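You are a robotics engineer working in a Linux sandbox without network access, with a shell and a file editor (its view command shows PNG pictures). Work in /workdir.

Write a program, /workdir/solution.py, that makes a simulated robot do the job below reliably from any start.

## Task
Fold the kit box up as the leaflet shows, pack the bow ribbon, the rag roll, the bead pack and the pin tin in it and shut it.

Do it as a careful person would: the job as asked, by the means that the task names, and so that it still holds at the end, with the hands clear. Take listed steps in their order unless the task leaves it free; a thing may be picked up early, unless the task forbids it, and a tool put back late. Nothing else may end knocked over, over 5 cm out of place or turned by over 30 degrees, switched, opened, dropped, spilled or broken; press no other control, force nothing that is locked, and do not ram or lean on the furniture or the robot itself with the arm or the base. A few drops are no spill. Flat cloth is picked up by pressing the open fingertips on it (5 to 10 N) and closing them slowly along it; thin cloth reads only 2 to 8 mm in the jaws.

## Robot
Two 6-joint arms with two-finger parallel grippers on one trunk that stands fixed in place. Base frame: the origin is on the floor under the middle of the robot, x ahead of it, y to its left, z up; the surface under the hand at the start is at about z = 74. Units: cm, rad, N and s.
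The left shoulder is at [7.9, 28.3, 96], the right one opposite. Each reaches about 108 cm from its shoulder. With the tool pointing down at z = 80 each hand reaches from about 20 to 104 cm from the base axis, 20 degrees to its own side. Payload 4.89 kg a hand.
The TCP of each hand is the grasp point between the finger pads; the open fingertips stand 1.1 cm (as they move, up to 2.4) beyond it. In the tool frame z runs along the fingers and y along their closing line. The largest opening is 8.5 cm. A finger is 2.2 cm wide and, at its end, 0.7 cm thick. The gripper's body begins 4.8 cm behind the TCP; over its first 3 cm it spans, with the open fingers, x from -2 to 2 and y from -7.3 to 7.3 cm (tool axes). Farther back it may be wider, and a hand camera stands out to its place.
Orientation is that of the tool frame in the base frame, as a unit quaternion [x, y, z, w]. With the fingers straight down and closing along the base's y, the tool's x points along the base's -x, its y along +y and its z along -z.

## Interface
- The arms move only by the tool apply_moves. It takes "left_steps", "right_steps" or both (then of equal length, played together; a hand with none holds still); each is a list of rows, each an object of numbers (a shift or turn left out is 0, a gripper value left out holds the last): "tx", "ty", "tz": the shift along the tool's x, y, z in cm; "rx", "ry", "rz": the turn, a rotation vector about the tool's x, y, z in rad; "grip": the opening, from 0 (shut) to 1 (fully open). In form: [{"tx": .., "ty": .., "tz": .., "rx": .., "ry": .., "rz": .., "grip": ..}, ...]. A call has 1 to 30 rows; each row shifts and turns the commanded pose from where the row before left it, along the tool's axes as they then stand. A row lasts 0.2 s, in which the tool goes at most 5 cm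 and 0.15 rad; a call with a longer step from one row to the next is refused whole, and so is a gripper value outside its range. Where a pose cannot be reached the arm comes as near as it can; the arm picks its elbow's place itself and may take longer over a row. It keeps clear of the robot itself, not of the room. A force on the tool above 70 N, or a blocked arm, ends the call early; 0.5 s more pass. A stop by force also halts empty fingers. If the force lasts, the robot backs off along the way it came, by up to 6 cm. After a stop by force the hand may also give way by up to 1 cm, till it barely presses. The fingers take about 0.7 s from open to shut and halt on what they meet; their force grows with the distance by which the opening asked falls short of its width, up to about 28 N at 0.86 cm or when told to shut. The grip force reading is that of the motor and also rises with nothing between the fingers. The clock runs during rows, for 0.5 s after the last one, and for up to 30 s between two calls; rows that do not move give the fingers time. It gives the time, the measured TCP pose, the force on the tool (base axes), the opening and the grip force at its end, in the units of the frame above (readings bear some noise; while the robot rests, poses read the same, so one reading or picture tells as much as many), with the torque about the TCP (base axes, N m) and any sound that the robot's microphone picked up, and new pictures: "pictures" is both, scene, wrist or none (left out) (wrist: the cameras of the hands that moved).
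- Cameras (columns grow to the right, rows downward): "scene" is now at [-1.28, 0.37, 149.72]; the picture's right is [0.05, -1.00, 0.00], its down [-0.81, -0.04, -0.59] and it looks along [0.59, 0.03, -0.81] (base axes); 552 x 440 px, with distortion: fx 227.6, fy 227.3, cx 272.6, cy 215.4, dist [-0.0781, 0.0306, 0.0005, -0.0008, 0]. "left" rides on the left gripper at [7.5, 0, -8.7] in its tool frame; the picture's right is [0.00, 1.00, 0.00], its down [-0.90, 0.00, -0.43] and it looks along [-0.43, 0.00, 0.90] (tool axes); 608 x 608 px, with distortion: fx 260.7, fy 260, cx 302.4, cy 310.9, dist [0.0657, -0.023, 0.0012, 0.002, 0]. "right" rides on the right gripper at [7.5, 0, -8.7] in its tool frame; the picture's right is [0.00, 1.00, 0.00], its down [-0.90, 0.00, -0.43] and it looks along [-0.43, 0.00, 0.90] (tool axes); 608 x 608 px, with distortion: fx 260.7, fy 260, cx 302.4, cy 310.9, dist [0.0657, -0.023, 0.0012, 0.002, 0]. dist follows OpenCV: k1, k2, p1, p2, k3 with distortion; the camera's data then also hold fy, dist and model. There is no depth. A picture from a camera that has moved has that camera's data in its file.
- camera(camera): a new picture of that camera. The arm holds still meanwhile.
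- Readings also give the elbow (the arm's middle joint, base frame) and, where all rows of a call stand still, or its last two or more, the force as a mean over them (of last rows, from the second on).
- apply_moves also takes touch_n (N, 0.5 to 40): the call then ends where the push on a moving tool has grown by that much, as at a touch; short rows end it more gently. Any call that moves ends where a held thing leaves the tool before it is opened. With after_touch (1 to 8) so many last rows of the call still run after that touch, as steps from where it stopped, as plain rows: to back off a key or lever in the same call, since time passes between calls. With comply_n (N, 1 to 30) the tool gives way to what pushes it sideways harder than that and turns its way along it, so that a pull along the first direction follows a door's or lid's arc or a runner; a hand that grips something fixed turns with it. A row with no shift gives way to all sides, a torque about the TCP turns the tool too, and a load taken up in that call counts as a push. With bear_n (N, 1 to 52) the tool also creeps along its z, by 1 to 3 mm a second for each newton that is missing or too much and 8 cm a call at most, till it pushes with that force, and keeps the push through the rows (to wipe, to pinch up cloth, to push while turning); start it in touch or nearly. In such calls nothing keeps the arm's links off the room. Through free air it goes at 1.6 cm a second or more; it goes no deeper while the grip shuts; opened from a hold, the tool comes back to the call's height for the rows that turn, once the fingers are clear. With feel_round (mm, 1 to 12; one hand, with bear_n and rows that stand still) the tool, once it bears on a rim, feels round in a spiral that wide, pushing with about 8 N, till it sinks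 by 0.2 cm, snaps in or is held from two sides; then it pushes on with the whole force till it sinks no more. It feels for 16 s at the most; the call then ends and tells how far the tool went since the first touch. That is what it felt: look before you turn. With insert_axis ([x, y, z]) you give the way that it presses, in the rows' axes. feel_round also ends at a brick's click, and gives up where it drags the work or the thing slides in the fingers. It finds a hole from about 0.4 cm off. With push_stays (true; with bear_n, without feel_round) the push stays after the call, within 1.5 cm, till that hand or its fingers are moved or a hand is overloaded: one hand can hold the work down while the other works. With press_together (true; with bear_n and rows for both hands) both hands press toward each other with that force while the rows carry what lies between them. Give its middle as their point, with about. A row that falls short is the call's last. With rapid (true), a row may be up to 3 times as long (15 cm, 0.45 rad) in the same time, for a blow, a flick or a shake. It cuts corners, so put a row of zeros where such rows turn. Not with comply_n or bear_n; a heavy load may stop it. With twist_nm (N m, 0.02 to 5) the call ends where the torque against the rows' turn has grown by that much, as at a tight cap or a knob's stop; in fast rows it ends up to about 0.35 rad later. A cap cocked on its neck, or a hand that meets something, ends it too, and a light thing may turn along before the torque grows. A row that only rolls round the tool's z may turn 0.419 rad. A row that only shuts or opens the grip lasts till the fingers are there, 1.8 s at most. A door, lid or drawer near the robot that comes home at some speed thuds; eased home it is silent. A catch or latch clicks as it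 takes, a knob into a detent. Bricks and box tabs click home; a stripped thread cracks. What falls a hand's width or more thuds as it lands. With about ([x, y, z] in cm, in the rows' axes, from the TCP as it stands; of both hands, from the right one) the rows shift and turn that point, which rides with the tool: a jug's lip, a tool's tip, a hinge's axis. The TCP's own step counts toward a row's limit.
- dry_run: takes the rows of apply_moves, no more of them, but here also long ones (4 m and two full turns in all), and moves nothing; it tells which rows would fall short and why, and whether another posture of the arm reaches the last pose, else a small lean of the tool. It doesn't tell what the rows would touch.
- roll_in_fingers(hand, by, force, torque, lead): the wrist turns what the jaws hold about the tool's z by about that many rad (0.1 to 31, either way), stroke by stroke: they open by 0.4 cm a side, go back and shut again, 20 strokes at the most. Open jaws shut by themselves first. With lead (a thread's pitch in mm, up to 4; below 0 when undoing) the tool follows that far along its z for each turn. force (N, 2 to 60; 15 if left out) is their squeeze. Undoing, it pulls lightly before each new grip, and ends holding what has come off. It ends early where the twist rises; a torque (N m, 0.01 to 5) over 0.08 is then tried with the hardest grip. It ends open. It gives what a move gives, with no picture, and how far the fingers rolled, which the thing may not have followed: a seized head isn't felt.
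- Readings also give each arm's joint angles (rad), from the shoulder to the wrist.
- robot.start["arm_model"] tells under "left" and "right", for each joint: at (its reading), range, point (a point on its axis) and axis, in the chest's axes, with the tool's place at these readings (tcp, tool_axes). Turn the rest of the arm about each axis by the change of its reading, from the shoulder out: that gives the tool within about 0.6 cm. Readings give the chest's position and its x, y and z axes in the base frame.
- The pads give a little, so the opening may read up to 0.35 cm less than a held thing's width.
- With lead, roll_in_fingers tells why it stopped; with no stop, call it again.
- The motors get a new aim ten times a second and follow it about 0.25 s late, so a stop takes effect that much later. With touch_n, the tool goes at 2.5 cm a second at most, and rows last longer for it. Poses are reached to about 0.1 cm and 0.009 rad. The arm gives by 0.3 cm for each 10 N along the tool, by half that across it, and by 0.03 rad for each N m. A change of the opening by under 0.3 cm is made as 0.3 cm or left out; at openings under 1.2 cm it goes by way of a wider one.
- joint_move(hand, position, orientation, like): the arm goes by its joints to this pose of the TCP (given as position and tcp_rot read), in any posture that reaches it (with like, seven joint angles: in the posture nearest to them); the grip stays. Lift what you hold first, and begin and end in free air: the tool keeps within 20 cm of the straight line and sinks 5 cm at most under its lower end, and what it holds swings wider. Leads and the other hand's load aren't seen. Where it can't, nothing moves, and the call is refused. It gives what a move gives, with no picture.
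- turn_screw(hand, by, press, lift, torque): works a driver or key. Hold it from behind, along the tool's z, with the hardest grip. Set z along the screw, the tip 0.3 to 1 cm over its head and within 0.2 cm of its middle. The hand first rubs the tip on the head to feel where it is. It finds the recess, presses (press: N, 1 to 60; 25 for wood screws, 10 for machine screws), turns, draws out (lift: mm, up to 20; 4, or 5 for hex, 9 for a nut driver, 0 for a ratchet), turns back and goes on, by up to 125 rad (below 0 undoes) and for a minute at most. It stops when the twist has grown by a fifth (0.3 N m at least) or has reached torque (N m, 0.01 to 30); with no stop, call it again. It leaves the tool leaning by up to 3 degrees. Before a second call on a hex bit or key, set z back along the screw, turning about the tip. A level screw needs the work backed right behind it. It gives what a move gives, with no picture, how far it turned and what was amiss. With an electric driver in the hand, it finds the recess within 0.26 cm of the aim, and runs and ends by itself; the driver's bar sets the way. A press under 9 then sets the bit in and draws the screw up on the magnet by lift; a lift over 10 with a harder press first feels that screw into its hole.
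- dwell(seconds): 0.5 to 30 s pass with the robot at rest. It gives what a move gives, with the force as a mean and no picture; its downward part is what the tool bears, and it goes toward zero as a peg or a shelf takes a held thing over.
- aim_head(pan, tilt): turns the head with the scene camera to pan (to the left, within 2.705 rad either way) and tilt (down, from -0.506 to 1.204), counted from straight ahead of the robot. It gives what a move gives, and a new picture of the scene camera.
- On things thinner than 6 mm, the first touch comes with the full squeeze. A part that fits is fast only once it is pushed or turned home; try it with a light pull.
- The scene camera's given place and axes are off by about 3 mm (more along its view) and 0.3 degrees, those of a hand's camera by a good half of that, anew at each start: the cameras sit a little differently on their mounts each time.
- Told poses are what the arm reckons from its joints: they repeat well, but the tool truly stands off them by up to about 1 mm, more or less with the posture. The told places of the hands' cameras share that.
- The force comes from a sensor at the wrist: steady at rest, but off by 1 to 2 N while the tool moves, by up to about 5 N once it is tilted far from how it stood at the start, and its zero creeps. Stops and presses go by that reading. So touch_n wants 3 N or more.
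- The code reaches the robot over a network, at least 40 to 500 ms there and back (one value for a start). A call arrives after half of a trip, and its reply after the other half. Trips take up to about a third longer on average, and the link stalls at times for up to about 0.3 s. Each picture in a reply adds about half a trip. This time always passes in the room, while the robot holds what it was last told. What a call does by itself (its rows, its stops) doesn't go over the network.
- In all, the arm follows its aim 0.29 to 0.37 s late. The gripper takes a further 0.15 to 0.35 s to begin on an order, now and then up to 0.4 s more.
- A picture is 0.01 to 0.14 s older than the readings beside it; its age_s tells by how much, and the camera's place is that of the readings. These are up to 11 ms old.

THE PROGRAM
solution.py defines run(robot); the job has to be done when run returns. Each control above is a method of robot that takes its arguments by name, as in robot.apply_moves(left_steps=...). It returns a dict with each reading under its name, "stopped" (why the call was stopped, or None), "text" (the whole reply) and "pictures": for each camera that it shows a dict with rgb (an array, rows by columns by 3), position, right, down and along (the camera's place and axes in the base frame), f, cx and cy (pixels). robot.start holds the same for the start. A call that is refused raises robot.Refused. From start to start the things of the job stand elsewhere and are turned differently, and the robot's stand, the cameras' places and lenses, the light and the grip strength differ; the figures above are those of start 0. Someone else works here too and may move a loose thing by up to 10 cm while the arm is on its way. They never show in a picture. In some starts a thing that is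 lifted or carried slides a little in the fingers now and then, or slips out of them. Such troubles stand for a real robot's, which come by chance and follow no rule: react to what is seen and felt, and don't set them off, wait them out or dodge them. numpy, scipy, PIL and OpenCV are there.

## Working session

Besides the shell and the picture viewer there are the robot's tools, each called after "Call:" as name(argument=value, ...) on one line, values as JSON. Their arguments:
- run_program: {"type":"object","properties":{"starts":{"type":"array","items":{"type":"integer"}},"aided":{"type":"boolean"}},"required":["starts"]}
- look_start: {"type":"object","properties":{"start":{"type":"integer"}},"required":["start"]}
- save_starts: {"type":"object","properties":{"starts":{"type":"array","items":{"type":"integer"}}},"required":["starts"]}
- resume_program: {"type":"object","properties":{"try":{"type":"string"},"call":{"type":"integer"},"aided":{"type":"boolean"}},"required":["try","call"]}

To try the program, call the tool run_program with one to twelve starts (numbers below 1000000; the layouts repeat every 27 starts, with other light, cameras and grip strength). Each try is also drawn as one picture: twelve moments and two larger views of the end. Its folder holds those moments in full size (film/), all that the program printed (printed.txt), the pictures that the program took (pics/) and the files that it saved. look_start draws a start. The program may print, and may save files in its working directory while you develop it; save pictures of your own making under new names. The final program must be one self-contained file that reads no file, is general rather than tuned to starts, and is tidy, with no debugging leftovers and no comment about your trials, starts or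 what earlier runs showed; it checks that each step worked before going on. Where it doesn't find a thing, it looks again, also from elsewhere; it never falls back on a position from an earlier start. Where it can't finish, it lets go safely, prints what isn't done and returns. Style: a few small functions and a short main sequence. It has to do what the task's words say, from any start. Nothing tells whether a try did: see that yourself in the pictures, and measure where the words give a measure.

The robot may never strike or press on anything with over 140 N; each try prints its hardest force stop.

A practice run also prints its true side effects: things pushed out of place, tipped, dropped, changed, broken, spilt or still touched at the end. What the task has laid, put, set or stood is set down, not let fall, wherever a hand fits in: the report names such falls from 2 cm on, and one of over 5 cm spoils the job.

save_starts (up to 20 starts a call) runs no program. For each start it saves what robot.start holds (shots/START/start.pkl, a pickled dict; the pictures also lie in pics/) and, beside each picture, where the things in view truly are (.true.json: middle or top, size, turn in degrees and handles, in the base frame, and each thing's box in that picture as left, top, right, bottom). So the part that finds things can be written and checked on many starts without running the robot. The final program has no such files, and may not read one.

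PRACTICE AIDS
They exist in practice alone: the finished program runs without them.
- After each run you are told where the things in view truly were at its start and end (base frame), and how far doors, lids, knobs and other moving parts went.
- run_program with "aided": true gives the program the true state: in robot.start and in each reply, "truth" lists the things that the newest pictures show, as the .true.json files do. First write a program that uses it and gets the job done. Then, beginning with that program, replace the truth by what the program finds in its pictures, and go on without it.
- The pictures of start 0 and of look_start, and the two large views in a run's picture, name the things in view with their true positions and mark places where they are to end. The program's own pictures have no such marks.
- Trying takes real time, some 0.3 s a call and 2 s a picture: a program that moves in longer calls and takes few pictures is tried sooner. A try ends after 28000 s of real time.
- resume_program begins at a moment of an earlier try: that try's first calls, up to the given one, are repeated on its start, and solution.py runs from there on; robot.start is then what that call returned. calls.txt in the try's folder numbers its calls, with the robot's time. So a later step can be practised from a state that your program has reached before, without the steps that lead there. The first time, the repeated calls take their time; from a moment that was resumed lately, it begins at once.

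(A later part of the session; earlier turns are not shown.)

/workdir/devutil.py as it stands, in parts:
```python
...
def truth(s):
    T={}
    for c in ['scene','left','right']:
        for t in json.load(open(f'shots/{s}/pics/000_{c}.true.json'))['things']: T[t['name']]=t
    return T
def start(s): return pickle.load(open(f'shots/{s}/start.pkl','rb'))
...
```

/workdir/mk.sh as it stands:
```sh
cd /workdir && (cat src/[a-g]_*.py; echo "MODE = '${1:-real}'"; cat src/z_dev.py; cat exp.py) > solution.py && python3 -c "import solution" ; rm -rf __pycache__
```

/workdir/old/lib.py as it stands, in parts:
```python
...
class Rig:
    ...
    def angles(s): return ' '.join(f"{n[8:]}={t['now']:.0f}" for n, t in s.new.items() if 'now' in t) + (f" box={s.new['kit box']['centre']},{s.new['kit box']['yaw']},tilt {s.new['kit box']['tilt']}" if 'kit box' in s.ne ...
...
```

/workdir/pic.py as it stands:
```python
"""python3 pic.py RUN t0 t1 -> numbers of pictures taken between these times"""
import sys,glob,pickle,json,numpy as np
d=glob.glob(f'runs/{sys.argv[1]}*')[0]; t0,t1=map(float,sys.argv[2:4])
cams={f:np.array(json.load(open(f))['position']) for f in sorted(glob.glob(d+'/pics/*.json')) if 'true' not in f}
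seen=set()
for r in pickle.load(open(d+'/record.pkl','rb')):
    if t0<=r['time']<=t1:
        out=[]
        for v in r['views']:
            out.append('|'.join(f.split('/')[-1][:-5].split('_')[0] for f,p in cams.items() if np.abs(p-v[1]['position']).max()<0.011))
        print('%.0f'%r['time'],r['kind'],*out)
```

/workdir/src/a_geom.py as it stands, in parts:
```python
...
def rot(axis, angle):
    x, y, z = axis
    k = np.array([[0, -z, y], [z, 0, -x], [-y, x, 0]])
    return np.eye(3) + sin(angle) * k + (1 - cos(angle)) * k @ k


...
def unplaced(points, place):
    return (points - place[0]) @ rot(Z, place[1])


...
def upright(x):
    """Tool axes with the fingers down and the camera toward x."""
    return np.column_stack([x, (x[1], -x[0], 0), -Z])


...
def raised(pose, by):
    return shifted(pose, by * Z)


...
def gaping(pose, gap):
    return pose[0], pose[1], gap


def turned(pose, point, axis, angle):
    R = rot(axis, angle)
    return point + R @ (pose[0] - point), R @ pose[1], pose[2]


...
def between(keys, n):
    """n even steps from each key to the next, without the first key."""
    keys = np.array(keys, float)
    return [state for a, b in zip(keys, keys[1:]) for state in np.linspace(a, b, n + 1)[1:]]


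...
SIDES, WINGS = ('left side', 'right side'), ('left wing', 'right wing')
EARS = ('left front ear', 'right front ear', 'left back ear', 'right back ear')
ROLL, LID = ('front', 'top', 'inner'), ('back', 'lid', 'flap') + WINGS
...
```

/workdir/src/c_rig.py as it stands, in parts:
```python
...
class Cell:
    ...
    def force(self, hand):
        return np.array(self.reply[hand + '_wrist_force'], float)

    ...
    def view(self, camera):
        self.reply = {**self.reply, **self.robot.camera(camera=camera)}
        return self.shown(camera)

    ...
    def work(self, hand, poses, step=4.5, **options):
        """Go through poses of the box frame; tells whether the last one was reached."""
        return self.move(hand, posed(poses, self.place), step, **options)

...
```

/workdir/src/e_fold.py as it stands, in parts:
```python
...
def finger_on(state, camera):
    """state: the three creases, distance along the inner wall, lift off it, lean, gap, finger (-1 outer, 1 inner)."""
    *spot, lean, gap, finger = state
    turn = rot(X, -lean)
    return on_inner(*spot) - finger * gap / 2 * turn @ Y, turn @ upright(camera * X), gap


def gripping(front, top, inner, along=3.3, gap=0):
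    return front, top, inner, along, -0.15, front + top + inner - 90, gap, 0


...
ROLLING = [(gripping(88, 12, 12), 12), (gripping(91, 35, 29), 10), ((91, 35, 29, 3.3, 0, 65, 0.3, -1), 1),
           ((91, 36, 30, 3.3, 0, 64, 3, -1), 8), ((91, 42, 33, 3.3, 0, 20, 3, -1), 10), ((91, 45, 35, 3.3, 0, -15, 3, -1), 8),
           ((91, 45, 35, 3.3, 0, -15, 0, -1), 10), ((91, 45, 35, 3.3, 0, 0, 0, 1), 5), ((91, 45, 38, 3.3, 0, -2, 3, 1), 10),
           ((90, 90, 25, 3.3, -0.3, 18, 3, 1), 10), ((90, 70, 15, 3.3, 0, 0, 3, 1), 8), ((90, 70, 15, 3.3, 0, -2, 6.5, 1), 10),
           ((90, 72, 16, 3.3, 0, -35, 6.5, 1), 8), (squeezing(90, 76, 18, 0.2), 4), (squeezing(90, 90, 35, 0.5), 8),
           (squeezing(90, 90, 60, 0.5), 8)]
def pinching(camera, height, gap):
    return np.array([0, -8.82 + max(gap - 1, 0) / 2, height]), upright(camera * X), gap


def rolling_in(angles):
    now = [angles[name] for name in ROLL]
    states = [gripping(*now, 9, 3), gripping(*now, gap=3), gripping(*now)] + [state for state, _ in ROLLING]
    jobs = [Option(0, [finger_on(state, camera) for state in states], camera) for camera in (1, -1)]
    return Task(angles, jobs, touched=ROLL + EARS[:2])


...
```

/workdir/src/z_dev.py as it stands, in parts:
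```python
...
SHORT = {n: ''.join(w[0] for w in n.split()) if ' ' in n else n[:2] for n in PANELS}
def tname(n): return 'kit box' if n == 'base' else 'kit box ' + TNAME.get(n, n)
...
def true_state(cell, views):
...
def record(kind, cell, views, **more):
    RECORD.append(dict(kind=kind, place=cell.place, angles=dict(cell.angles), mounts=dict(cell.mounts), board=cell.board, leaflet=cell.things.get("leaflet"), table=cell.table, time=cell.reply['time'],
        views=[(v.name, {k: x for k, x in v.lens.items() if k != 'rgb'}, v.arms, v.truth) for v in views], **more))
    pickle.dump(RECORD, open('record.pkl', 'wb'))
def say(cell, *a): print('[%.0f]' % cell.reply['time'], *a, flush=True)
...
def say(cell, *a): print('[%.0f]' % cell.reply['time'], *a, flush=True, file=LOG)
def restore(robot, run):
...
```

```bash
cd /workdir && for s in 30 33 43 45 48 49 52; do echo == $s; awk '/shut_lid/{f=1} f' runs/088_start$s/log.txt | cut -c1-150 | grep -v "push_lid 137[5-7]" | head -30; done; echo; awk '/tip_over/{f=1} f' runs/088_start52/log.txt | cut -c1-200 | head -32
```

```text
== 30
[1898] shut_lid left room 1.3 cost 0.0
[1910]    ! force right push_lid 1378 [0.4 1.4 1.9] gap 7.0
[1910]         moved -0.0 -0.3 0.2 s 0.61 || li:58/53
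[1914]    ! force left tuck_in 1386 [0.9 0.7 0.2] gap 5.5
[1916]    ! force right tuck_in 1387 [-0.4  1.  -0.1] gap 7.0
[1920]    ! force left tuck_in 1388 [ 0.7 -4.8  9.1] gap 5.5
[1922]    ! left tuck_in 1389 stopped in row 7 (left hand): the force on the tool changed by as much as was asked; the commanded pose now lies on the 
[1924]    ! force right tuck_in 1392 [-0.2  0.9 -0.9] gap 7.0
[1947]        ba=41 li=32 fl=70 lbe=90 rbe=90 moved -0.1 -2.7 -0.1 s 0.77 
[1964] shut_lid left room 1.9 cost 0.0
[1976]    ! force right push_lid 1378 [0.  0.4 1.7] gap 7.0
[1976]        NO FIT moved 0.0 0.0 0.0 s 0.53 0.53 
[1985]    ! force left tuck_in 1386 [1.1 0.4 0.3] gap 5.2
[1987]    ! force right tuck_in 1387 [-0.   0.8 -0.8] gap 7.0
[1990]    ! force left tuck_in 1388 [ 0.4 -0.9  0.5] gap 4.2
[1998]    ! force left tuck_in 1389 [1.4 0.9 1.1] gap 5.4
[2000]    ! force left tuck_in 1391 [0.9 0.3 1.5] gap 5.4
[2002]    ! force right tuck_in 1392 [-0.3  1.  -0.6] gap 7.0
[2034]    ! force left tuck_in 1395 [ 1.   0.5 -0.4] gap 5.4
[2036]    ! force left tuck_in 1396 [ 1.3  0.4 -0.3] gap 5.4
[2053]        ba=89 li=91 fl=87 rbe=78 moved -0.0 0.0 0.2 s 0.79 || rbe:78/90
[2053] END run [] fr=90 to=90 in=90 ba=89 li=91 fl=87 ls=90 lw=93 lfe=90 lbe=90 rs=90 rw=92 rfe=90 rbe=78 cpu 104
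== 33
[1990] shut_lid left room 1.4 cost 0.0
[2003]    ! force right push_lid 1378 [ 0.3 -1.   1.3] gap 7.0
[2003]         moved 0.2 -0.1 -0.1 s 0.68 
[2009]    ! force left tuck_in 1386 [-0.3 -1.2  1.2] gap 5.4
[2011]    ! force right tuck_in 1387 [-0.7  0.4  0.3] gap 7.0
[2015]    ! force left tuck_in 1388 [ 0.1 -3.4  1.6] gap 4.3
[2023]    ! force left tuck_in 1389 [-0.6 -1.3  1.4] gap 5.5
[2025]    ! force left tuck_in 1391 [-0.5 -1.3  1.7] gap 5.5
[2027]    ! force right tuck_in 1392 [ 0.1 -1.1 -0.8] gap 7.0
[2060]    ! force left tuck_in 1395 [-1.2 -1.1  1. ] gap 5.5
[2062]    ! force left tuck_in 1396 [-0.2 -1.   1.2] gap 5.5
[2076]        ba=89 li=89 fl=72 lbe=72 moved 0.0 -0.0 0.0 s 0.84 || fl:72/88
[2076] END run [] fr=90 to=90 in=90 ba=89 li=89 fl=72 ls=90 lw=94 lfe=90 lbe=72 rs=90 rw=93 rfe=90 rbe=90 cpu 101
== 43
[2172] shut_lid left room 1.5 cost 0.0
[2185]    ! force right push_lid 1378 [0.1 0.8 1.7] gap 7.1
[2185]         moved 0.0 -0.4 -0.2 s 0.67 
[2189]    ! force left tuck_in 1386 [ 0.6 -0.1  1.4] gap 5.3
[2192]    ! force right tuck_in 1387 [-0.3  1.1 -0.6] gap 7.0
[2195]    ! force left tuck_in 1388 [ 2.2 -6.3 10.2] gap 5.6
[2198]    ! left tuck_in 1389 stopped in row 8 (left hand): the force on the tool changed by as much as was asked; the commanded pose now lies on the 
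[2200]    ! force right tuck_in 1392 [-0.3  0.5 -0.6] gap 7.0
[2224]        ba=45 li=37 fl=73 moved 0.4 -4.3 -0.1 s 0.54 0.80 
[2253] shut_lid left room 1.9 cost 0.0
[2266]    ! force right push_lid 1378 [-0.8  0.6  1.3] gap 6.9
[2266]         moved 0.0 -0.0 -0.2 s 0.60 || ba:89/84 li:59/65
[2270]    ! force left tuck_in 1386 [0.1 0.7 0.8] gap 5.3
[2272]    ! force right tuck_in 1387 [-0.7  1.4  0.1] gap 6.9
[2276]    ! force left tuck_in 1388 [-0.1 -0.9  1.5] gap 4.4
[2285]    ! force left tuck_in 1389 [ 0.4 -0.4  1.4] gap 5.5
[2286]    ! force left tuck_in 1391 [ 0.6 -0.2  0.8] gap 5.6
[2288]    ! force right tuck_in 1392 [ 0.1  0.6 -0.2] gap 6.9
[2321]    ! force left tuck_in 1395 [ 0.5  0.  -1.1] gap 5.5
[2324]    ! force left tuck_in 1396 [ 0.6  0.  -0.9] gap 5.5
[2338]        ba=88 li=91 fl=73 rbe=75 moved 0.0 0.3 -0.1 s 0.83 || fl:73/86
[2338] END run ['the right arm finds no free way'] fr=90 to=90 in=90 ba=88 li=91 fl=73 ls=90 lw=95 lfe=90 lbe=90 rs=90 rw=95 rfe=90 rbe=75 cpu 131
== 45
[1934] shut_lid left room 1.9 cost 0.0
[1946]    ! force right push_lid 1378 [-0.5 -0.3  2.7] gap 7.0
[1946]         moved 0.0 -0.2 0.0 s 0.75 
[1949]    ! force left tuck_in 1386 [ 1.1 -1.4  1.2] gap 5.2
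[1951]    ! force right tuck_in 1387 [-1.1  0.9  1.1] gap 7.0
[1955]    ! force left tuck_in 1388 [ 1.3 -2.8  1.3] gap 4.2
[1962]    ! force left tuck_in 1389 [ 0.7 -1.2  1.5] gap 5.4
[1964]    ! force left tuck_in 1391 [ 0.6 -2.1  2.1] gap 5.4
[1966]    ! force right tuck_in 1392 [-0.4 -0.3 -0.2] gap 7.0
[1998]    ! force left tuck_in 1395 [ 0.7 -1.  -0.3] gap 5.4
[2000]    ! force left tuck_in 1396 [ 0.8 -1.5 -0.3] gap 5.4
[2013]        ba=88 li=90 fl=71 moved -0.0 -0.2 0.2 s 0.85 || fl:71/88
[2013] END run [] fr=90 to=90 in=90 ba=88 li=90 fl=71 ls=90 lw=93 lfe=90 lbe=91 rs=90 rw=93 rfe=90 rbe=90 cpu 110
== 48
[1630] shut_lid left room 1.6 cost 0.0
[1641]    ! force right push_lid 1378 [0.4 0.4 2.5] gap 7.1
[1641]        li=56 moved -0.2 -0.4 -0.3 s 0.65 
[1644]    ! force left tuck_in 1386 [-0.5 -0.3  1.6] gap 5.2
[1647]    ! force right tuck_in 1387 [ 0.6  2.3 -0.5] gap 7.0
[1650]    ! force left tuck_in 1388 [ 1.7 -5.1  8.7] gap 5.5
[1653]    ! left tuck_in 1389 stopped in row 9 (left hand): the force on the tool changed by as much as was asked; the commanded pose now lies on the 
[1654]    ! force right tuck_in 1392 [0.5 0.2 0.2] gap 7.0
[1669]        ba=43 li=39 fl=68 moved -0.3 -3.3 -0.2 s 0.49 0.76 
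[1696] shut_lid left room 1.9 cost 0.0
[1708]    ! force right push_lid 1378 [0.9 0.4 1.1] gap 7.0
[1708]        NO FIT moved 0.0 0.0 0.0 s 0.56 0.56 || ba:90/85 li:58/66
[1716]    ! force left tuck_in 1386 [-0.7  0.3  1. ] gap 5.2
[1718]    ! force right tuck_in 1387 [0.3 1.8 0. ] gap 7.0
[1721]    ! force left tuck_in 1388 [-1.5 -1.9  2.6] gap 4.4
[1730]    ! force left tuck_in 1389 [-1.2 -0.1  1.5] gap 5.6
[1731]    ! force left tuck_in 1391 [-0.5 -0.3  1.4] gap 5.6
[1733]    ! force right tuck_in 1392 [1.  0.  0.1] gap 7.0
[1765]    ! force left tuck_in 1395 [-0.7  0.2 -0.3] gap 5.6
[1767]    ! force left tuck_in 1396 [-1.2 -0.  -0.4] gap 5.6
[1785]        ba=89 li=90 fl=72 moved 0.0 -0.1 -0.1 s 0.79 || fl:72/86
[1785] END run [] fr=90 to=90 in=90 ba=89 li=90 fl=72 ls=90 lw=91 lfe=90 lbe=89 rs=90 rw=94 rfe=90 rbe=89 cpu 139
== 49
[2490] shut_lid left room 2.0 cost 0.0
[2501]    ! force right push_lid 1378 [-1.  -0.3  1.8] gap 7.0
[2501]         moved -0.1 -0.1 -0.2 s 0.67 
[2505]    ! force left tuck_in 1386 [ 1.6 -0.5  1.5] gap 5.5
[2508]    ! force right tuck_in 1387 [-0.6  0.5  0.1] gap 7.0
[2511]    ! force left tuck_in 1388 [ 1.4 -5.   9.6] gap 5.5
[2513]    ! left tuck_in 1389 stopped in row 8 (left hand): the force on the tool changed by as much as was asked; the commanded pose now lies on the 
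[2515]    ! force right tuck_in 1392 [-1.6  0.1 -1.1] gap 7.0
[2539]        ba=42 li=32 fl=69 lbe=95 rbe=95 moved -0.0 -3.4 -0.3 s 0.74 || lbe:95/90 rbe:95/90
[2559] shut_lid left room 1.9 cost 0.0
[2571]    ! force right push_lid 1378 [-0.9 -0.1  0.7] gap 7.0
[2571]         moved 0.0 0.2 0.3 s 0.61 || lbe:95/90 rbe:95/90
[2575]    ! force left tuck_in 1386 [ 1.7 -0.3  1.7] gap 5.2
[2577]    ! force right tuck_in 1387 [-0.5  0.4 -0.6] gap 7.0
[2580]    ! force left tuck_in 1388 [ 1.2 -2.   2.3] gap 4.4
[2588]    ! force left tuck_in 1389 [ 0.8 -0.5  1.3] gap 5.6
[2590]    ! force left tuck_in 1391 [ 0.2 -0.3  1.4] gap 5.6
[2592]    ! force right tuck_in 1392 [-0.9 -1.  -0.6] gap 7.0
[2624]    ! force left tuck_in 1395 [ 0.9 -0.4 -0.6] gap 5.6
[2626]    ! force left tuck_in 1396 [ 0.4  0.1 -0.8] gap 5.6
[2643]        ba=88 li=94 fl=84 moved 0.0 -0.0 -0.2 s 0.78 || lbe:95/90 rbe:95/90
[2643] END run ['the right wing does not stand'] fr=90 to=90 in=90 ba=88 li=94 fl=84 ls=90 lw=95 lfe=90 lbe=95 rs=90 rw=92 rfe=90 rbe=95 cpu 147
== 52
[1804] shut_lid left room 1.9 cost 0.0
[1815]    ! force right push_lid 1378 [-0.2  0.4  0.2] gap 7.0
[1815]        NO FIT moved 0.0 0.0 0.0 s 0.29 0.44 || fr:90/26 to:90/45 in:90/63 ba:90/36 ls:90/85 OFF [ 0.1 -4.  -0.1]
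[1815]    glance says moved [-0.3 -4. ]
[1836]        ba=34 li=19 fl=70 moved -0.3 4.3 -0.1 s 0.51 0.72 || fr:90/26 to:90/45 in:90/63 ls:90/85 OFF [-0.1  0.3 -0.3]
[1836] slide [ 2. -2.  6.]
[1889]        NO FIT moved 0.0 0.0 0.0 s 0.52 0.52 || fr:90/26 to:90/45 in:90/63 ls:90/85
[1904]         moved 0.1 -0.2 0.1 s 0.57 || fr:90/26 to:90/45 in:90/63 ls:90/85
[1904]    short by [ 0.1 -0.2] -0
[1920] shut_lid left room 1.9 cost 0.0
[1931]    ! force right push_lid 1378 [-0.2 -0.6  1.8] gap 7.0
[1931]        NO FIT moved 0.0 0.0 0.0 s 0.39 0.39 || in:90/63 li:58/62 ls:90/86 rfe:90/94
[1939]    ! force left tuck_in 1386 [ 1.6 -0.4  4.2] gap 5.5
[1941]    ! force right tuck_in 1387 [-0.9  2.2 -1.1] gap 7.0
[1945]    ! force left tuck_in 1388 [ 1.3 -2.9  5.2] gap 4.3
[1952]    ! force left tuck_in 1389 [ 1.9 -0.4  4.3] gap 5.6
[1954]    ! force left tuck_in 1391 [ 2.3  0.2 12.9] gap 5.6
[1956]    ! force right tuck_in 1392 [-0.7  0.2 -0.3] gap 7.0
[1988]    ! force left tuck_in 1395 [ 2.1 -0.3  1.8] gap 5.5
[1990]    ! force left tuck_in 1396 [ 2.  -0.4  1.7] gap 5.5
[2000]        ba=95 li=85 fl=64 lbe=84 rbe=84 moved -0.1 0.3 0.2 s 0.66 || fr:90/20 to:90/42 in:90/61 ba:95/89 li:85/93 fl:64/78 lfe:90/82 lbe:84/95 r
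[2000] END run ['the left arm finds no free way'] fr=90 to=90 in=90 ba=95 li=85 fl=64 ls=90 lw=90 lfe=90 lbe=84 rs=90 rw=92 rfe=90 rbe=84 cpu 165

[775] tip_over right room 0.8 cost 0.7
[829]        fr=50 lbe=93 rfe=91 moved 0.1 -0.1 -0.4 s 0.68 
[839] roll_in right room 2.5 cost 0.0
[910]        fr=90 to=89 in=91 ls=88 lfe=90 moved -0.0 0.1 0.1 s 0.74 || to:89/70 in:91/109
[925] fold_up right room 2.5 cost 0.0
[949]        lw=10 moved 0.5 -0.2 -0.8 s 0.68 || in:90/63 ls:90/85 OFF [-0.   0.4 -0.1]
[954] fold_up right room 2.5 cost 0.0
[978]        lw=17 moved 0.6 -0.1 -0.7 s 0.68 || in:90/63 ls:90/85 OFF [-0.   0.4 -0.1]
[983] fold_up right room 2.5 cost 0.0
[1007]        lw=22 moved 0.6 -0.1 -1.1 s 0.68 || in:90/63 ls:90/85 OFF [-0.   0.4 -0.1]
[1012] fold_up right room 2.1 cost 0.0
[1036]        lw=24 moved 0.7 -0.2 -1.2 s 0.69 || in:90/63 ls:90/85 OFF [-0.1  0.3 -0.1]
[1042] fold_up right room 1.3 cost 0.0
[1068]        lw=78 moved -0.1 0.1 0.1 s 0.67 || in:90/63 ls:90/85 OFF [-0.   0.4  0.1]
[1073] fold_up right room 1.4 cost 0.0
[1095]        lw=92 rbe=92 moved 0.9 -0.6 -5.8 s 0.69 || in:90/63 ls:90/85 OFF [-0.1  0.5  0. ]
[1095] slide [-4. -4. 12.]
[1125]        NO FIT moved 0.0 0.0 0.0 s 0.51 0.51 || fr:90/51 to:90/45 in:90/63 ls:90/85
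[1140]        NO FIT moved 0.0 0.0 0.0 s 0.55 0.55 || fr:90/51 to:90/45 in:90/63 ls:90/85
[1161]        rbe=89 moved -0.1 -0.1 0.0 s 0.58 || fr:90/51 to:90/45 in:90/63 ls:90/85
[1161]    short by [-0.1 -0.1] -0
[1166] fold_up right room 1.7 cost 0.0
[1192]        rw=11 moved -0.8 -0.0 0.5 s 0.69 || in:90/63 ls:90/85 OFF [-0.1  0.4 -0.3]
[1203] fold_up right room 2.5 cost 0.0
[1230]        rw=16 moved -0.9 0.0 0.5 s 0.72 || in:90/63 ls:90/85 OFF [-0.1  0.4 -0.2]
[1240] fold_up right room 2.5 cost 0.0
[1265]        rw=22 moved -1.0 -0.1 0.8 s 0.71 || in:90/63 ls:90/85 OFF [-0.1  0.3 -0.1]
[1274] fold_up right room 2.5 cost 0.0
[1301]        rw=78 moved -0.1 0.0 0.1 s 0.70 || in:90/62 ls:90/85 OFF [-0.   0.4 -0.1]
[1307] fold_up right room 2.5 cost 0.0
[1330]        rw=93 moved -0.4 -0.2 2.0 s 0.70 || in:90/62 ls:90/85 OFF [0.  0.4 0. ]
[1340] fold_up right room 2.5 cost 0.0
```

```bash
cd /workdir && grep -h -i "click\|sound\|heard" runs/088_start*/log.txt | cut -c1-170 | head -20; ls runs/088_start52; sed -n '225,232p' runs/088_start52/calls.txt | cut -c1-300; for s in 30 33 34 43 45 46 47 48 49; do echo == $s; grep -A3 "roll_in right\|roll_in left" runs/088_start$s/log.txt | cut -c1-140 | head -8; done
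```

```text
[980]    ! right roll_in 1287 heard: click, click [-0.2  0.6  0. ]
[1091]    ! right roll_in 1287 heard: click, click [-0.7 -0.1 -0.3]
[991]    ! right roll_in 1287 heard: click, click [-0.   0.6 -0.7]
[1255]    ! right roll_in 1287 heard: click, click [ 0.1 -1.1 -1.3]
[1052]    ! right roll_in 1287 heard: click, click [ 0.6  0.3 -0.3]
[1001]    ! right roll_in 1287 heard: click, click [ 0.1 -0.7 -0.8]
[1203]    ! right roll_in 1287 heard: click, click [-1.5 -0.1 -0.4]
[908]    ! right roll_in 1287 heard: click, click [0.5 0.3 0.2]
[1161]    ! right roll_in 1287 heard: click, click [ 0.5  1.4 -0.6]
calls.txt
film
film.png
log.txt
pics
printed.txt
record.pkl
solution.py
225 774.0 s apply_moves
226 775.2 s apply_moves
227 775.4 s camera
228 779.2 s apply_moves
229 786.0 s apply_moves
230 806.7 s dwell
231 813.4 s apply_moves
232 816.4 s apply_moves
== 30
[920] roll_in right room 2.5 cost 0.0
[980]    ! right roll_in 1287 heard: click, click [-0.2  0.6  0. ]
[989]        fr=88 to=90 in=91 rs=90 moved 0.1 0.1 -0.0 s 0.74 
[989] slide [ 2. -2. -6.]
== 33
[1025] roll_in right room 2.5 cost 0.0
[1091]    ! right roll_in 1287 heard: click, click [-0.7 -0.1 -0.3]
[1102]        fr=89 to=90 in=90 ls=90 lfe=90 rs=89 moved -0.2 0.0 0.2 s 0.76 
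[1113] fold_up right room 2.3 cost 0.0
== 34
[934] roll_in right room 2.5 cost 0.0
[991]    ! right roll_in 1287 heard: click, click [-0.   0.6 -0.7]
[1001]        fr=89 to=93 in=95 ls=89 lfe=87 moved 0.0 -0.0 0.0 s 0.76 || in:95/89
[1012] fold_up right room 2.5 cost 0.0
== 43
[1188] roll_in right room 2.5 cost 0.0
[1255]    ! right roll_in 1287 heard: click, click [ 0.1 -1.1 -1.3]
[1265]        fr=89 to=90 in=90 lfe=90 lbe=93 rs=90 rfe=90 moved 0.0 0.0 0.1 s 0.75 
[1277] fold_up right room 2.2 cost 0.0
== 45
[996] roll_in right room 2.5 cost 0.0
[1052]    ! right roll_in 1287 heard: click, click [ 0.6  0.3 -0.3]
[1061]        fr=89 to=94 in=94 ls=90 lfe=90 moved 0.0 0.0 0.3 s 0.71 || in:94/89
[1072] fold_up right room 2.5 cost 0.0
== 46
[940] roll_in right room 2.1 cost 0.0
[1001]    ! right roll_in 1287 heard: click, click [ 0.1 -0.7 -0.8]
[1010]        fr=88 to=89 in=92 rfe=90 rbe=90 moved -0.0 0.0 -0.2 s 0.75 
[1019] fold_up right room 0.4 cost 0.8
== 47
[1145] roll_in right room 2.5 cost 0.0
[1203]    ! right roll_in 1287 heard: click, click [-1.5 -0.1 -0.4]
[1213]        fr=89 to=90 in=89 lfe=90 rs=89 rfe=90 moved -0.2 0.0 0.1 s 0.80 
[1224] fold_up right room 1.4 cost 0.0
== 48
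[843] roll_in right room 2.4 cost 0.0
[908]    ! right roll_in 1287 heard: click, click [0.5 0.3 0.2]
[917]        fr=89 to=94 in=94 rs=89 rfe=81 rbe=93 moved 0.1 0.0 0.1 s 0.72 || in:94/88 rfe:81/90
[929] fold_up right room 2.5 cost 0.0
== 49
[1104] roll_in right room 2.5 cost 0.0
[1161]    ! right roll_in 1287 heard: click, click [ 0.5  1.4 -0.6]
[1170]        fr=89 to=90 in=90 lfe=90 rs=90 rfe=90 moved -0.0 0.0 0.1 s 0.79 
[1170] slide [ 2. -2. -6.]
```

```bash
cd /workdir && for p in "52 836 912" "36 952 1025" "31 909 980"; do set -- $p; echo == $1; awk -v a=$2 -v b=$3 '$2>=a && $2<=b' runs/088_start$1/calls.txt | tr '\n' ';' | sed 's/ s apply_moves//g'; echo; done; python3 pic.py 088_start52 900 912;  python3 pic.py 088_start36 1010 1025; python3 pic.py 088_start31 970 1002; cat mont.py
```

```text
== 52
237 836.7;238 838.7;239 838.8 s camera;240 842.3;241 845.5;242 848.2;243 849.8;244 852.1;245 854.8;246 857.2;247 859.7;248 860.7;249 862.4;250 865.2;251 868.9;252 871.2;253 874.0;254 876.4;255 877.9;256 880.9;257 882.6;258 884.2;259 885.8;260 886.7;261 889.1;262 893.5;263 895.4;264 900.8;265 904.3;266 904.5 s camera;267 910.2;268 910.3 s camera;
== 36
243 955.0;244 955.2 s camera;245 958.5;246 961.7;247 964.5;248 966.1;249 968.5;250 971.3;251 973.7;252 977.2;253 979.0;254 982.4;255 986.3;256 988.7;257 991.5;258 994.0;259 995.5;260 997.9;261 1001.0;262 1002.4;263 1005.8;264 1007.8;265 1013.2;266 1017.0;267 1017.2 s camera;268 1022.7;269 1022.9 s camera;
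== 31
255 911.9;256 911.9 s camera;257 915.4;258 918.5;259 921.3;260 922.9;261 925.2;262 928.0;263 930.3;264 933.1;265 935.6;266 938.4;267 941.1;268 943.5;269 946.2;270 948.6;271 950.1;272 953.1;273 956.2;274 960.5;275 963.7;276 966.8;277 970.0;278 973.3;279 976.5;280 979.6;
910 measure 313 315
1023 measure 314 316
import sys,glob,cv2,numpy as np
d=glob.glob(f"runs/{sys.argv[1]}*")[0]; size=int(sys.argv[2]); ims=[]
for n in sys.argv[3:]:
    f=glob.glob(f'{d}/pics/{n}*.png')[0]; im=cv2.imread(f); im=cv2.resize(im,(size,size*im.shape[0]//im.shape[1]),interpolation=cv2.INTER_AREA)
    im=np.pad(im,((0,size-im.shape[0]),(0,0),(0,0))); cv2.putText(im,n,(5,20),0,0.6,(0,255,255),2); ims.append(im)
c=min(len(ims),max(1,1250//size))
while len(ims)%c: ims.append(0*ims[0])
cv2.imwrite('m1.png',np.vstack([np.hstack(ims[i:i+c]) for i in range(0,len(ims),c)]))
```

```bash
cd /workdir && cat > exp.py <<'E'
def state(cell, hand, tag):
    v = cell.view(hand); t = {n: v.truth.get(tname(n), {}).get('now') for n in ROLL + SIDES + EARS[:2]}
    place = true_state(cell, [v])[0]
    say(cell, tag, ' '.join('%s=%.0f' % (SHORT[n], a) for n, a in t.items() if a is not None), 'F', cell.force(hand) @ rot(Z, cell.place[1]), 'gap %.2f ff %.0f' % (cell.reply[hand + '_finger_gap'], cell.reply[hand + '_finger_force']),
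        'box', place and np.r_[unplaced(place[0], cell.place)[:2], place[1] - cell.place[1]], 'z %.2f' % (v.truth['kit box']['centre'][2] if 'kit box' in v.truth else 0))
def which(robot):
    return {839: '088_start52', 955: '088_start36', 912: '088_start31'}[round(robot.start['time'])]
def run(robot):
    name = which(robot); cell = restore(robot, name); hand = 'right'
    past = [r for r in pickle.load(open(f'/workdir/runs/{name}/record.pkl', 'rb')) if r['kind'] == 'glance' and r['time'] <= robot.start['time'] + 1][-1]
    cell.place, cell.angles = past['place'], past['angles']
    camera = int(np.sign((cell.aim[hand][1][:, 0] @ rot(Z, cell.place[1]))[0]))
    _, around, grip, *_ = [j for j in rolling_in(cell.angles).jobs if j.data == camera][0].poses
    state(cell, hand, 'start')
    cell.work(hand, [around] + [grip] * 5, step=2); state(cell, hand, 'grip')
    now = gripping(*(cell.angles[name] for name in ROLL))
    for k, (key, n) in enumerate(ROLLING):
        cell.work(hand, [finger_on(s, camera) for s in between([now, key], n)]); now = key; state(cell, hand, 'key %d %s' % (k, np.array(key[:3])))
    cell.work(hand, [pinching(camera, z, 3.2) for z in (2.2, 2.2, 2.2, 1.5, 0.9, 0.9)]); state(cell, hand, 'down')
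    cell.work(hand, [pinching(camera, 0.8, gap) for gap in (2.8, 2.4, 2, 1.6, 1.2, 0, 0, 0, 0, 0, 0)]); state(cell, hand, 'pinch')
    shut = pinching(camera, 0.8, 0)
    for lean in (0, 0, 6, -6, 0, 6, -6, 0):
        if cell.reply[hand + '_finger_gap'] > 1.15:
            cell.work(hand, [turned(shut, shut[0], X, lean)] * 12); state(cell, hand, 'wiggle %d' % lean)
    cell.work(hand, [gaping(shut, 5)] * 4); state(cell, hand, 'open')
    cell.work(hand, [raised(gaping(shut, 5), 9)]); state(cell, hand, 'up')
    top = np.array([0, -8.7, 4.0]), upright(camera * X), 0.0
    cell.work(hand, [raised(top, 5)] * 4 + [raised(top, 2), top, top], step=0.7); state(cell, hand, 'press')
    cell.work(hand, [raised(top, 7)], step=0.7); state(cell, hand, 'end')
E
sh mk.sh real
```

```text
(no output)
```

Call:
resume_program(try="088_start52", call=238, aided=true)

```text
start 52: the program ran to its end; ended at 905 s after 49 calls; force stops 0; side effects: none; picture: runs/089_start52/film.png
truly, at the start (base frame, cm): kit box middle [36.0, -54.9, 74.1], turned 158.0 degrees; bow ribbon middle [31.3, -20.6, 76.1], turned -93.0 degrees; kit box inside top [36.0, -55.1, 74.3], turned 158.0 degrees; rag roll middle [39.8, -21.1, 76.2], turned -93.0 degrees; bead pack middle [48.0, -21.6, 76.1], turned -93.0 degrees; pin tin middle [56.3, -22.1, 76.0], turned -93.0 degrees; kit box left side middle [47.9, -59.8, 74.1], turned to 0.0 degrees (shut 90.0, open 0.0); kit box left back ear middle [43.4, -70.7, 74.1], turned to 0.0 degrees (shut 90.0, open 0.0); kit box left front ear middle [52.3, -48.9, 74.1], turned to -0.0 degrees (shut 90.0, open 0.0); box leaflet middle [74.0, -64.3, 87.3], turned -90.0 degrees; kit box back wall middle [31.5, -65.9, 74.1],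 turned to -0.0 degrees (shut 90.0, open 0.0); kit box front wall middle [40.5, -44.0, 74.1], turned to -0.0 degrees (shut 90.0, open 0.0); goods board middle [43.8, -21.4, 74.4], turned -93.0 degrees; kit box wall top middle [41.6, -41.2, 74.1], turned to -0.0 degrees (shut 90.0, open 0.0); kit box left lid wing middle [38.0, -81.1, 74.1], turned to 0.0 degrees (shut 90.0, open 0.0); kit box inner wall middle [42.7, -38.5, 74.1], turned to -0.0 degrees (shut 90.0, open 0.0)
truly, at the end (base frame, cm): kit box middle [42.1, -61.0, 74.2], turned 155.0 degrees; bow ribbon middle [31.3, -20.6, 76.1], turned -93.0 degrees; kit box inside top [42.1, -61.2, 74.3], turned 155.0 degrees; rag roll middle [39.8, -21.1, 76.2], turned -93.0 degrees; bead pack middle [48.0, -21.6, 76.1], turned -93.0 degrees; pin tin middle [56.3, -22.1, 76.0], turned -93.0 degrees; kit box wall top middle [45.9, -53.0, 79.4], turned to 91.9 degrees (shut 90.0, open 0.0); kit box inner wall middle [45.8, -53.4, 76.8], turned to 87.3 degrees (shut 90.0, open 0.0); kit box front wall middle [46.1, -52.7, 76.8], turned to 89.5 degrees (shut 90.0, open 0.0); kit box left front ear middle [52.5, -56.1, 76.8], turned to 89.6 degrees (shut 90.0, open 0.0); kit box right front ear middle [39.4, -49.9, 76.8], turned to 89.6 degrees (shut 90.0, open 0.0); kit box left side middle [51.3, -65.4, 76.8], turned to 89.4 degrees (shut 90.0, open 0.0); kit box right side middle [32.9, -56.7, 76.8], turned to 89.4 degrees (shut 90.0, open 0.0); kit box left back ear middle [45.0, -72.0, 76.8], turned to 92.8 degrees (shut 90.0, open 0.0); kit box right back ear middle [31.8, -65.9, 76.8], turned to 89.7 degrees (shut 90.0, open 0.0); kit box back wall middle [37.1, -71.7, 74.2], turned to -0.2 degrees (shut 90.0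, open 0.0)
truly, parts that move: kit box left side turns from 90 (shut) to 0 (open) degrees: 0 at the start, 0 to 142.3 on the way, 89.4 at the end; kit box left back ear turns from 90 (shut) to 0 (open) degrees: 0 at the start, -13.4 to 156.8 on the way, 92.8 at the end; kit box left front ear turns from 90 (shut) to 0 (open) degrees: -0 at the start, -13.2 to 157.1 on the way, 89.6 at the end; kit box back wall turns from 90 (shut) to 0 (open) degrees: -0 at the start, -2.7 to 1 on the way, -0.2 at the end; kit box front wall turns from 90 (shut) to 0 (open) degrees: -0 at the start, -4.2 to 91 on the way, 89.5 at the end; kit box wall top turns from 90 (shut) to 0 (open) degrees: -0 at the start, -0.5 to 91.9 on the way, 91.9 at the end; kit box left lid wing turns from 90 (shut) to 0 (open) degrees: 0 at the start, 0 to 0.3 on the way, 0.2 at the end; kit box inner wall turns from 90 (shut) to 0 (open) degrees: -0 at the start, -0 to 109.3 on the way, 87.3 at the end
```

Call:
resume_program(try="088_start36", call=243, aided=true)

```text
start 36: the program ran to its end; ended at 1029 s after 53 calls; force stops 0; side effects: none; picture: runs/090_start36/film.png
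truly, at the start (base frame, cm): kit box middle [33.5, -54.4, 74.1], turned -174.0 degrees; bow ribbon middle [27.2, -20.2, 76.1], turned -92.0 degrees; kit box inside top [33.5, -54.6, 74.3], turned -174.0 degrees; rag roll middle [35.7, -20.6, 76.2], turned -92.0 degrees; bead pack middle [43.9, -20.9, 76.1], turned -92.0 degrees; pin tin middle [52.2, -21.3, 76.0], turned -92.0 degrees; kit box front wall middle [32.4, -42.7, 74.1], turned to -0.0 degrees (shut 90.0, open 0.0); kit box wall top middle [32.1, -39.7, 74.1], turned to -0.0 degrees (shut 90.0, open 0.0); kit box inner wall middle [31.8, -36.8, 74.1], turned to -0.0 degrees (shut 90.0, open 0.0); kit box left side middle [46.3, -53.2, 74.1], turned to 0.0 degrees (shut 90.0, open 0.0); kit box left front ear middle [45.1, -41.5, 74.1], turned to -0.0 degrees (shut 90.0, open 0.0); kit box right side middle [20.8, -55.7, 74.1], turned to 0.0 degrees (shut 90.0, open 0.0); kit box right front ear middle [19.6, -44.0, 74.1], turned to -0.0 degrees (shut 90.0, open 0.0); kit box back wall middle [34.7, -66.2, 74.1], turned to -0.0 degrees (shut 90.0, open 0.0); kit box left back ear middle [47.4, -64.9, 74.1], turned to 0.0 degrees (shut 90.0, open 0.0); kit box right back ear middle [21.9, -67.4, 74.1], turned to 0.0 degrees (shut 90.0, open 0.0)
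truly, at the end (base frame, cm): kit box middle [46.5, -57.1, 74.2], turned 174.0 degrees; bow ribbon middle [27.2, -20.2, 76.1], turned -92.0 degrees; kit box inside top [46.5, -57.2, 74.3], turned 174.0 degrees; rag roll middle [35.7, -20.6, 76.2], turned -92.0 degrees; bead pack middle [43.9, -20.9, 76.1], turned -92.0 degrees; pin tin middle [52.2, -21.3, 76.0], turned -92.0 degrees; kit box wall top middle [47.4, -48.2, 79.4], turned to 91.2 degrees (shut 90.0, open 0.0); kit box inner wall middle [47.4, -48.6, 76.8], turned to 88.0 degrees (shut 90.0, open 0.0); kit box front wall middle [47.4, -47.9, 76.8], turned to 89.5 degrees (shut 90.0, open 0.0); kit box right front ear middle [40.2, -47.5, 76.8], turned to 89.6 degrees (shut 90.0, open 0.0); kit box left front ear middle [54.6, -49.0, 76.8], turned to 89.6 degrees (shut 90.0, open 0.0); kit box right side middle [36.4, -56.0, 76.8], turned to 89.4 degrees (shut 90.0, open 0.0); kit box left side middle [56.6, -58.1, 76.8], turned to 89.4 degrees (shut 90.0, open 0.0); kit box right back ear middle [38.3, -65.0, 76.8], turned to 91.7 degrees (shut 90.0, open 0.0); kit box left back ear middle [52.7, -66.6, 76.8], turned to 89.1 degrees (shut 90.0, open 0.0); kit box back wall middle [45.2, -68.8, 74.2], turned to -0.1 degrees (shut 90.0, open 0.0)
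truly, parts that move: kit box front wall turns from 90 (shut) to 0 (open) degrees: -0 at the start, -3.9 to 90.6 on the way, 89.5 at the end; kit box wall top turns from 90 (shut) to 0 (open) degrees: -0 at the start, -0.5 to 91.2 on the way, 91.2 at the end; kit box inner wall turns from 90 (shut) to 0 (open) degrees: -0 at the start, -0.1 to 108.8 on the way, 88 at the end; kit box left side turns from 90 (shut) to 0 (open) degrees: 0 at the start, 0 to 146.9 on the way, 89.4 at the end; kit box left front ear turns from 90 (shut) to 0 (open) degrees: -0 at the start, -25.9 to 156.6 on the way, 89.6 at the end; kit box right side turns from 90 (shut) to 0 (open) degrees: 0 at the start, 0 to 146.1 on the way, 89.4 at the end; kit box right front ear turns from 90 (shut) to 0 (open) degrees: -0 at the start, -23.7 to 158.8 on the way, 89.6 at the end; kit box back wall turns from 90 (shut) to 0 (open) degrees: -0 at the start, -1.8 to 0.9 on the way, -0.1 at the end
```

Call:
resume_program(try="088_start31", call=255, aided=true)

```text
start 31: the program ran to its end; ended at 973 s after 48 calls; force stops 0; side effects: kit front is still touched; kit inner is still touched; kit roll is still touched; picture: runs/091_start31/film.png
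truly, at the start (base frame, cm): kit box middle [40.0, -56.5, 74.1], turned 175.0 degrees; bow ribbon middle [67.8, -13.4, 76.1], turned 114.0 degrees; kit box inside top [40.0, -56.6, 74.3], turned 175.0 degrees; rag roll middle [60.0, -16.8, 76.2], turned 114.0 degrees; bead pack middle [52.5, -20.1, 76.1], turned 114.0 degrees; pin tin middle [44.8, -23.4, 76.0], turned 114.0 degrees; kit box left side middle [52.8, -57.6, 74.1], turned to 0.0 degrees (shut 90.0, open 0.0); kit box left front ear middle [53.8, -45.9, 74.1], turned to -0.0 degrees (shut 90.0, open 0.0); kit box front wall middle [41.1, -44.7, 74.1], turned to -0.0 degrees (shut 90.0, open 0.0); goods board middle [56.3, -18.4, 74.4], turned 114.0 degrees; kit box left back ear middle [51.7, -69.3, 74.1], turned to 0.0 degrees (shut 90.0, open 0.0); kit box back wall middle [38.9, -68.2, 74.1], turned to -0.0 degrees (shut 90.0, open 0.0); kit box wall top middle [41.3, -41.7, 74.1], turned to -0.0 degrees (shut 90.0, open 0.0); kit box inner wall middle [41.6, -38.8, 74.1], turned to -0.0 degrees (shut 90.0, open 0.0); kit box right side middle [27.2, -55.3, 74.1], turned to 0.0 degrees (shut 90.0, open 0.0); kit box right front ear middle [28.3, -43.6, 74.1], turned to -0.0 degrees (shut 90.0, open 0.0)
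truly, at the end (base frame, cm): kit box middle [49.8, -59.0, 83.6], turned 169.0 degrees; bow ribbon middle [67.8, -13.4, 76.1], turned 114.0 degrees; kit box inside top [49.8, -59.1, 83.7], turned 169.0 degrees; rag roll middle [60.0, -16.8, 76.2], turned 114.0 degrees; bead pack middle [52.5, -20.1, 76.1], turned 114.0 degrees; pin tin middle [44.8, -23.4, 76.0], turned 114.0 degrees; kit box inner wall middle [51.2, -51.9, 89.1], turned to 104.8 degrees (shut 90.0, open 0.0); kit box front wall middle [51.6, -49.8, 87.1], turned to 79.3 degrees (shut 90.0, open 0.0); kit box wall top middle [51.7, -49.6, 90.1], turned to 20.5 degrees (shut 90.0, open 0.0); kit box left front ear middle [58.6, -51.9, 87.1], turned to 88.9 degrees (shut 90.0, open 0.0); kit box right front ear middle [44.4, -49.2, 87.1], turned to 88.9 degrees (shut 90.0, open 0.0); kit box left side middle [59.8, -61.2, 86.3], turned to 89.5 degrees (shut 90.0, open 0.0); kit box right side middle [39.8, -57.3, 86.3], turned to 89.5 degrees (shut 90.0, open 0.0); kit box left back ear middle [55.3, -69.1, 85.4], turned to 92.1 degrees (shut 90.0, open 0.0); kit box back wall middle [47.6, -70.5, 82.4], turned to -2.0 degrees (shut 90.0, open 0.0); box leaflet middle [81.4, -57.3, 87.3], turned -85.0 degrees
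truly, parts that move: kit box left side turns from 90 (shut) to 0 (open) degrees: 0 at the start, 0 to 144.6 on the way, 89.5 at the end; kit box left front ear turns from 90 (shut) to 0 (open) degrees: -0 at the start, -19.6 to 155.1 on the way, 88.9 at the end; kit box front wall turns from 90 (shut) to 0 (open) degrees: -0 at the start, -5.1 to 90.6 on the way, 79.3 at the end; kit box left back ear turns from 90 (shut) to 0 (open) degrees: 0 at the start, -19.9 to 155.6 on the way, 92.1 at the end; kit box back wall turns from 90 (shut) to 0 (open) degrees: -0 at the start, -2 to 2.3 on the way, -2 at the end; kit box wall top turns from 90 (shut) to 0 (open) degrees: -0 at the start, -0.5 to 96.4 on the way, 20.5 at the end; kit box inner wall turns from 90 (shut) to 0 (open) degrees: -0 at the start, -0.2 to 110 on the way, 104.8 at the end; kit box right side turns from 90 (shut) to 0 (open) degrees: 0 at the start, 0 to 146.7 on the way, 89.5 at the end
```

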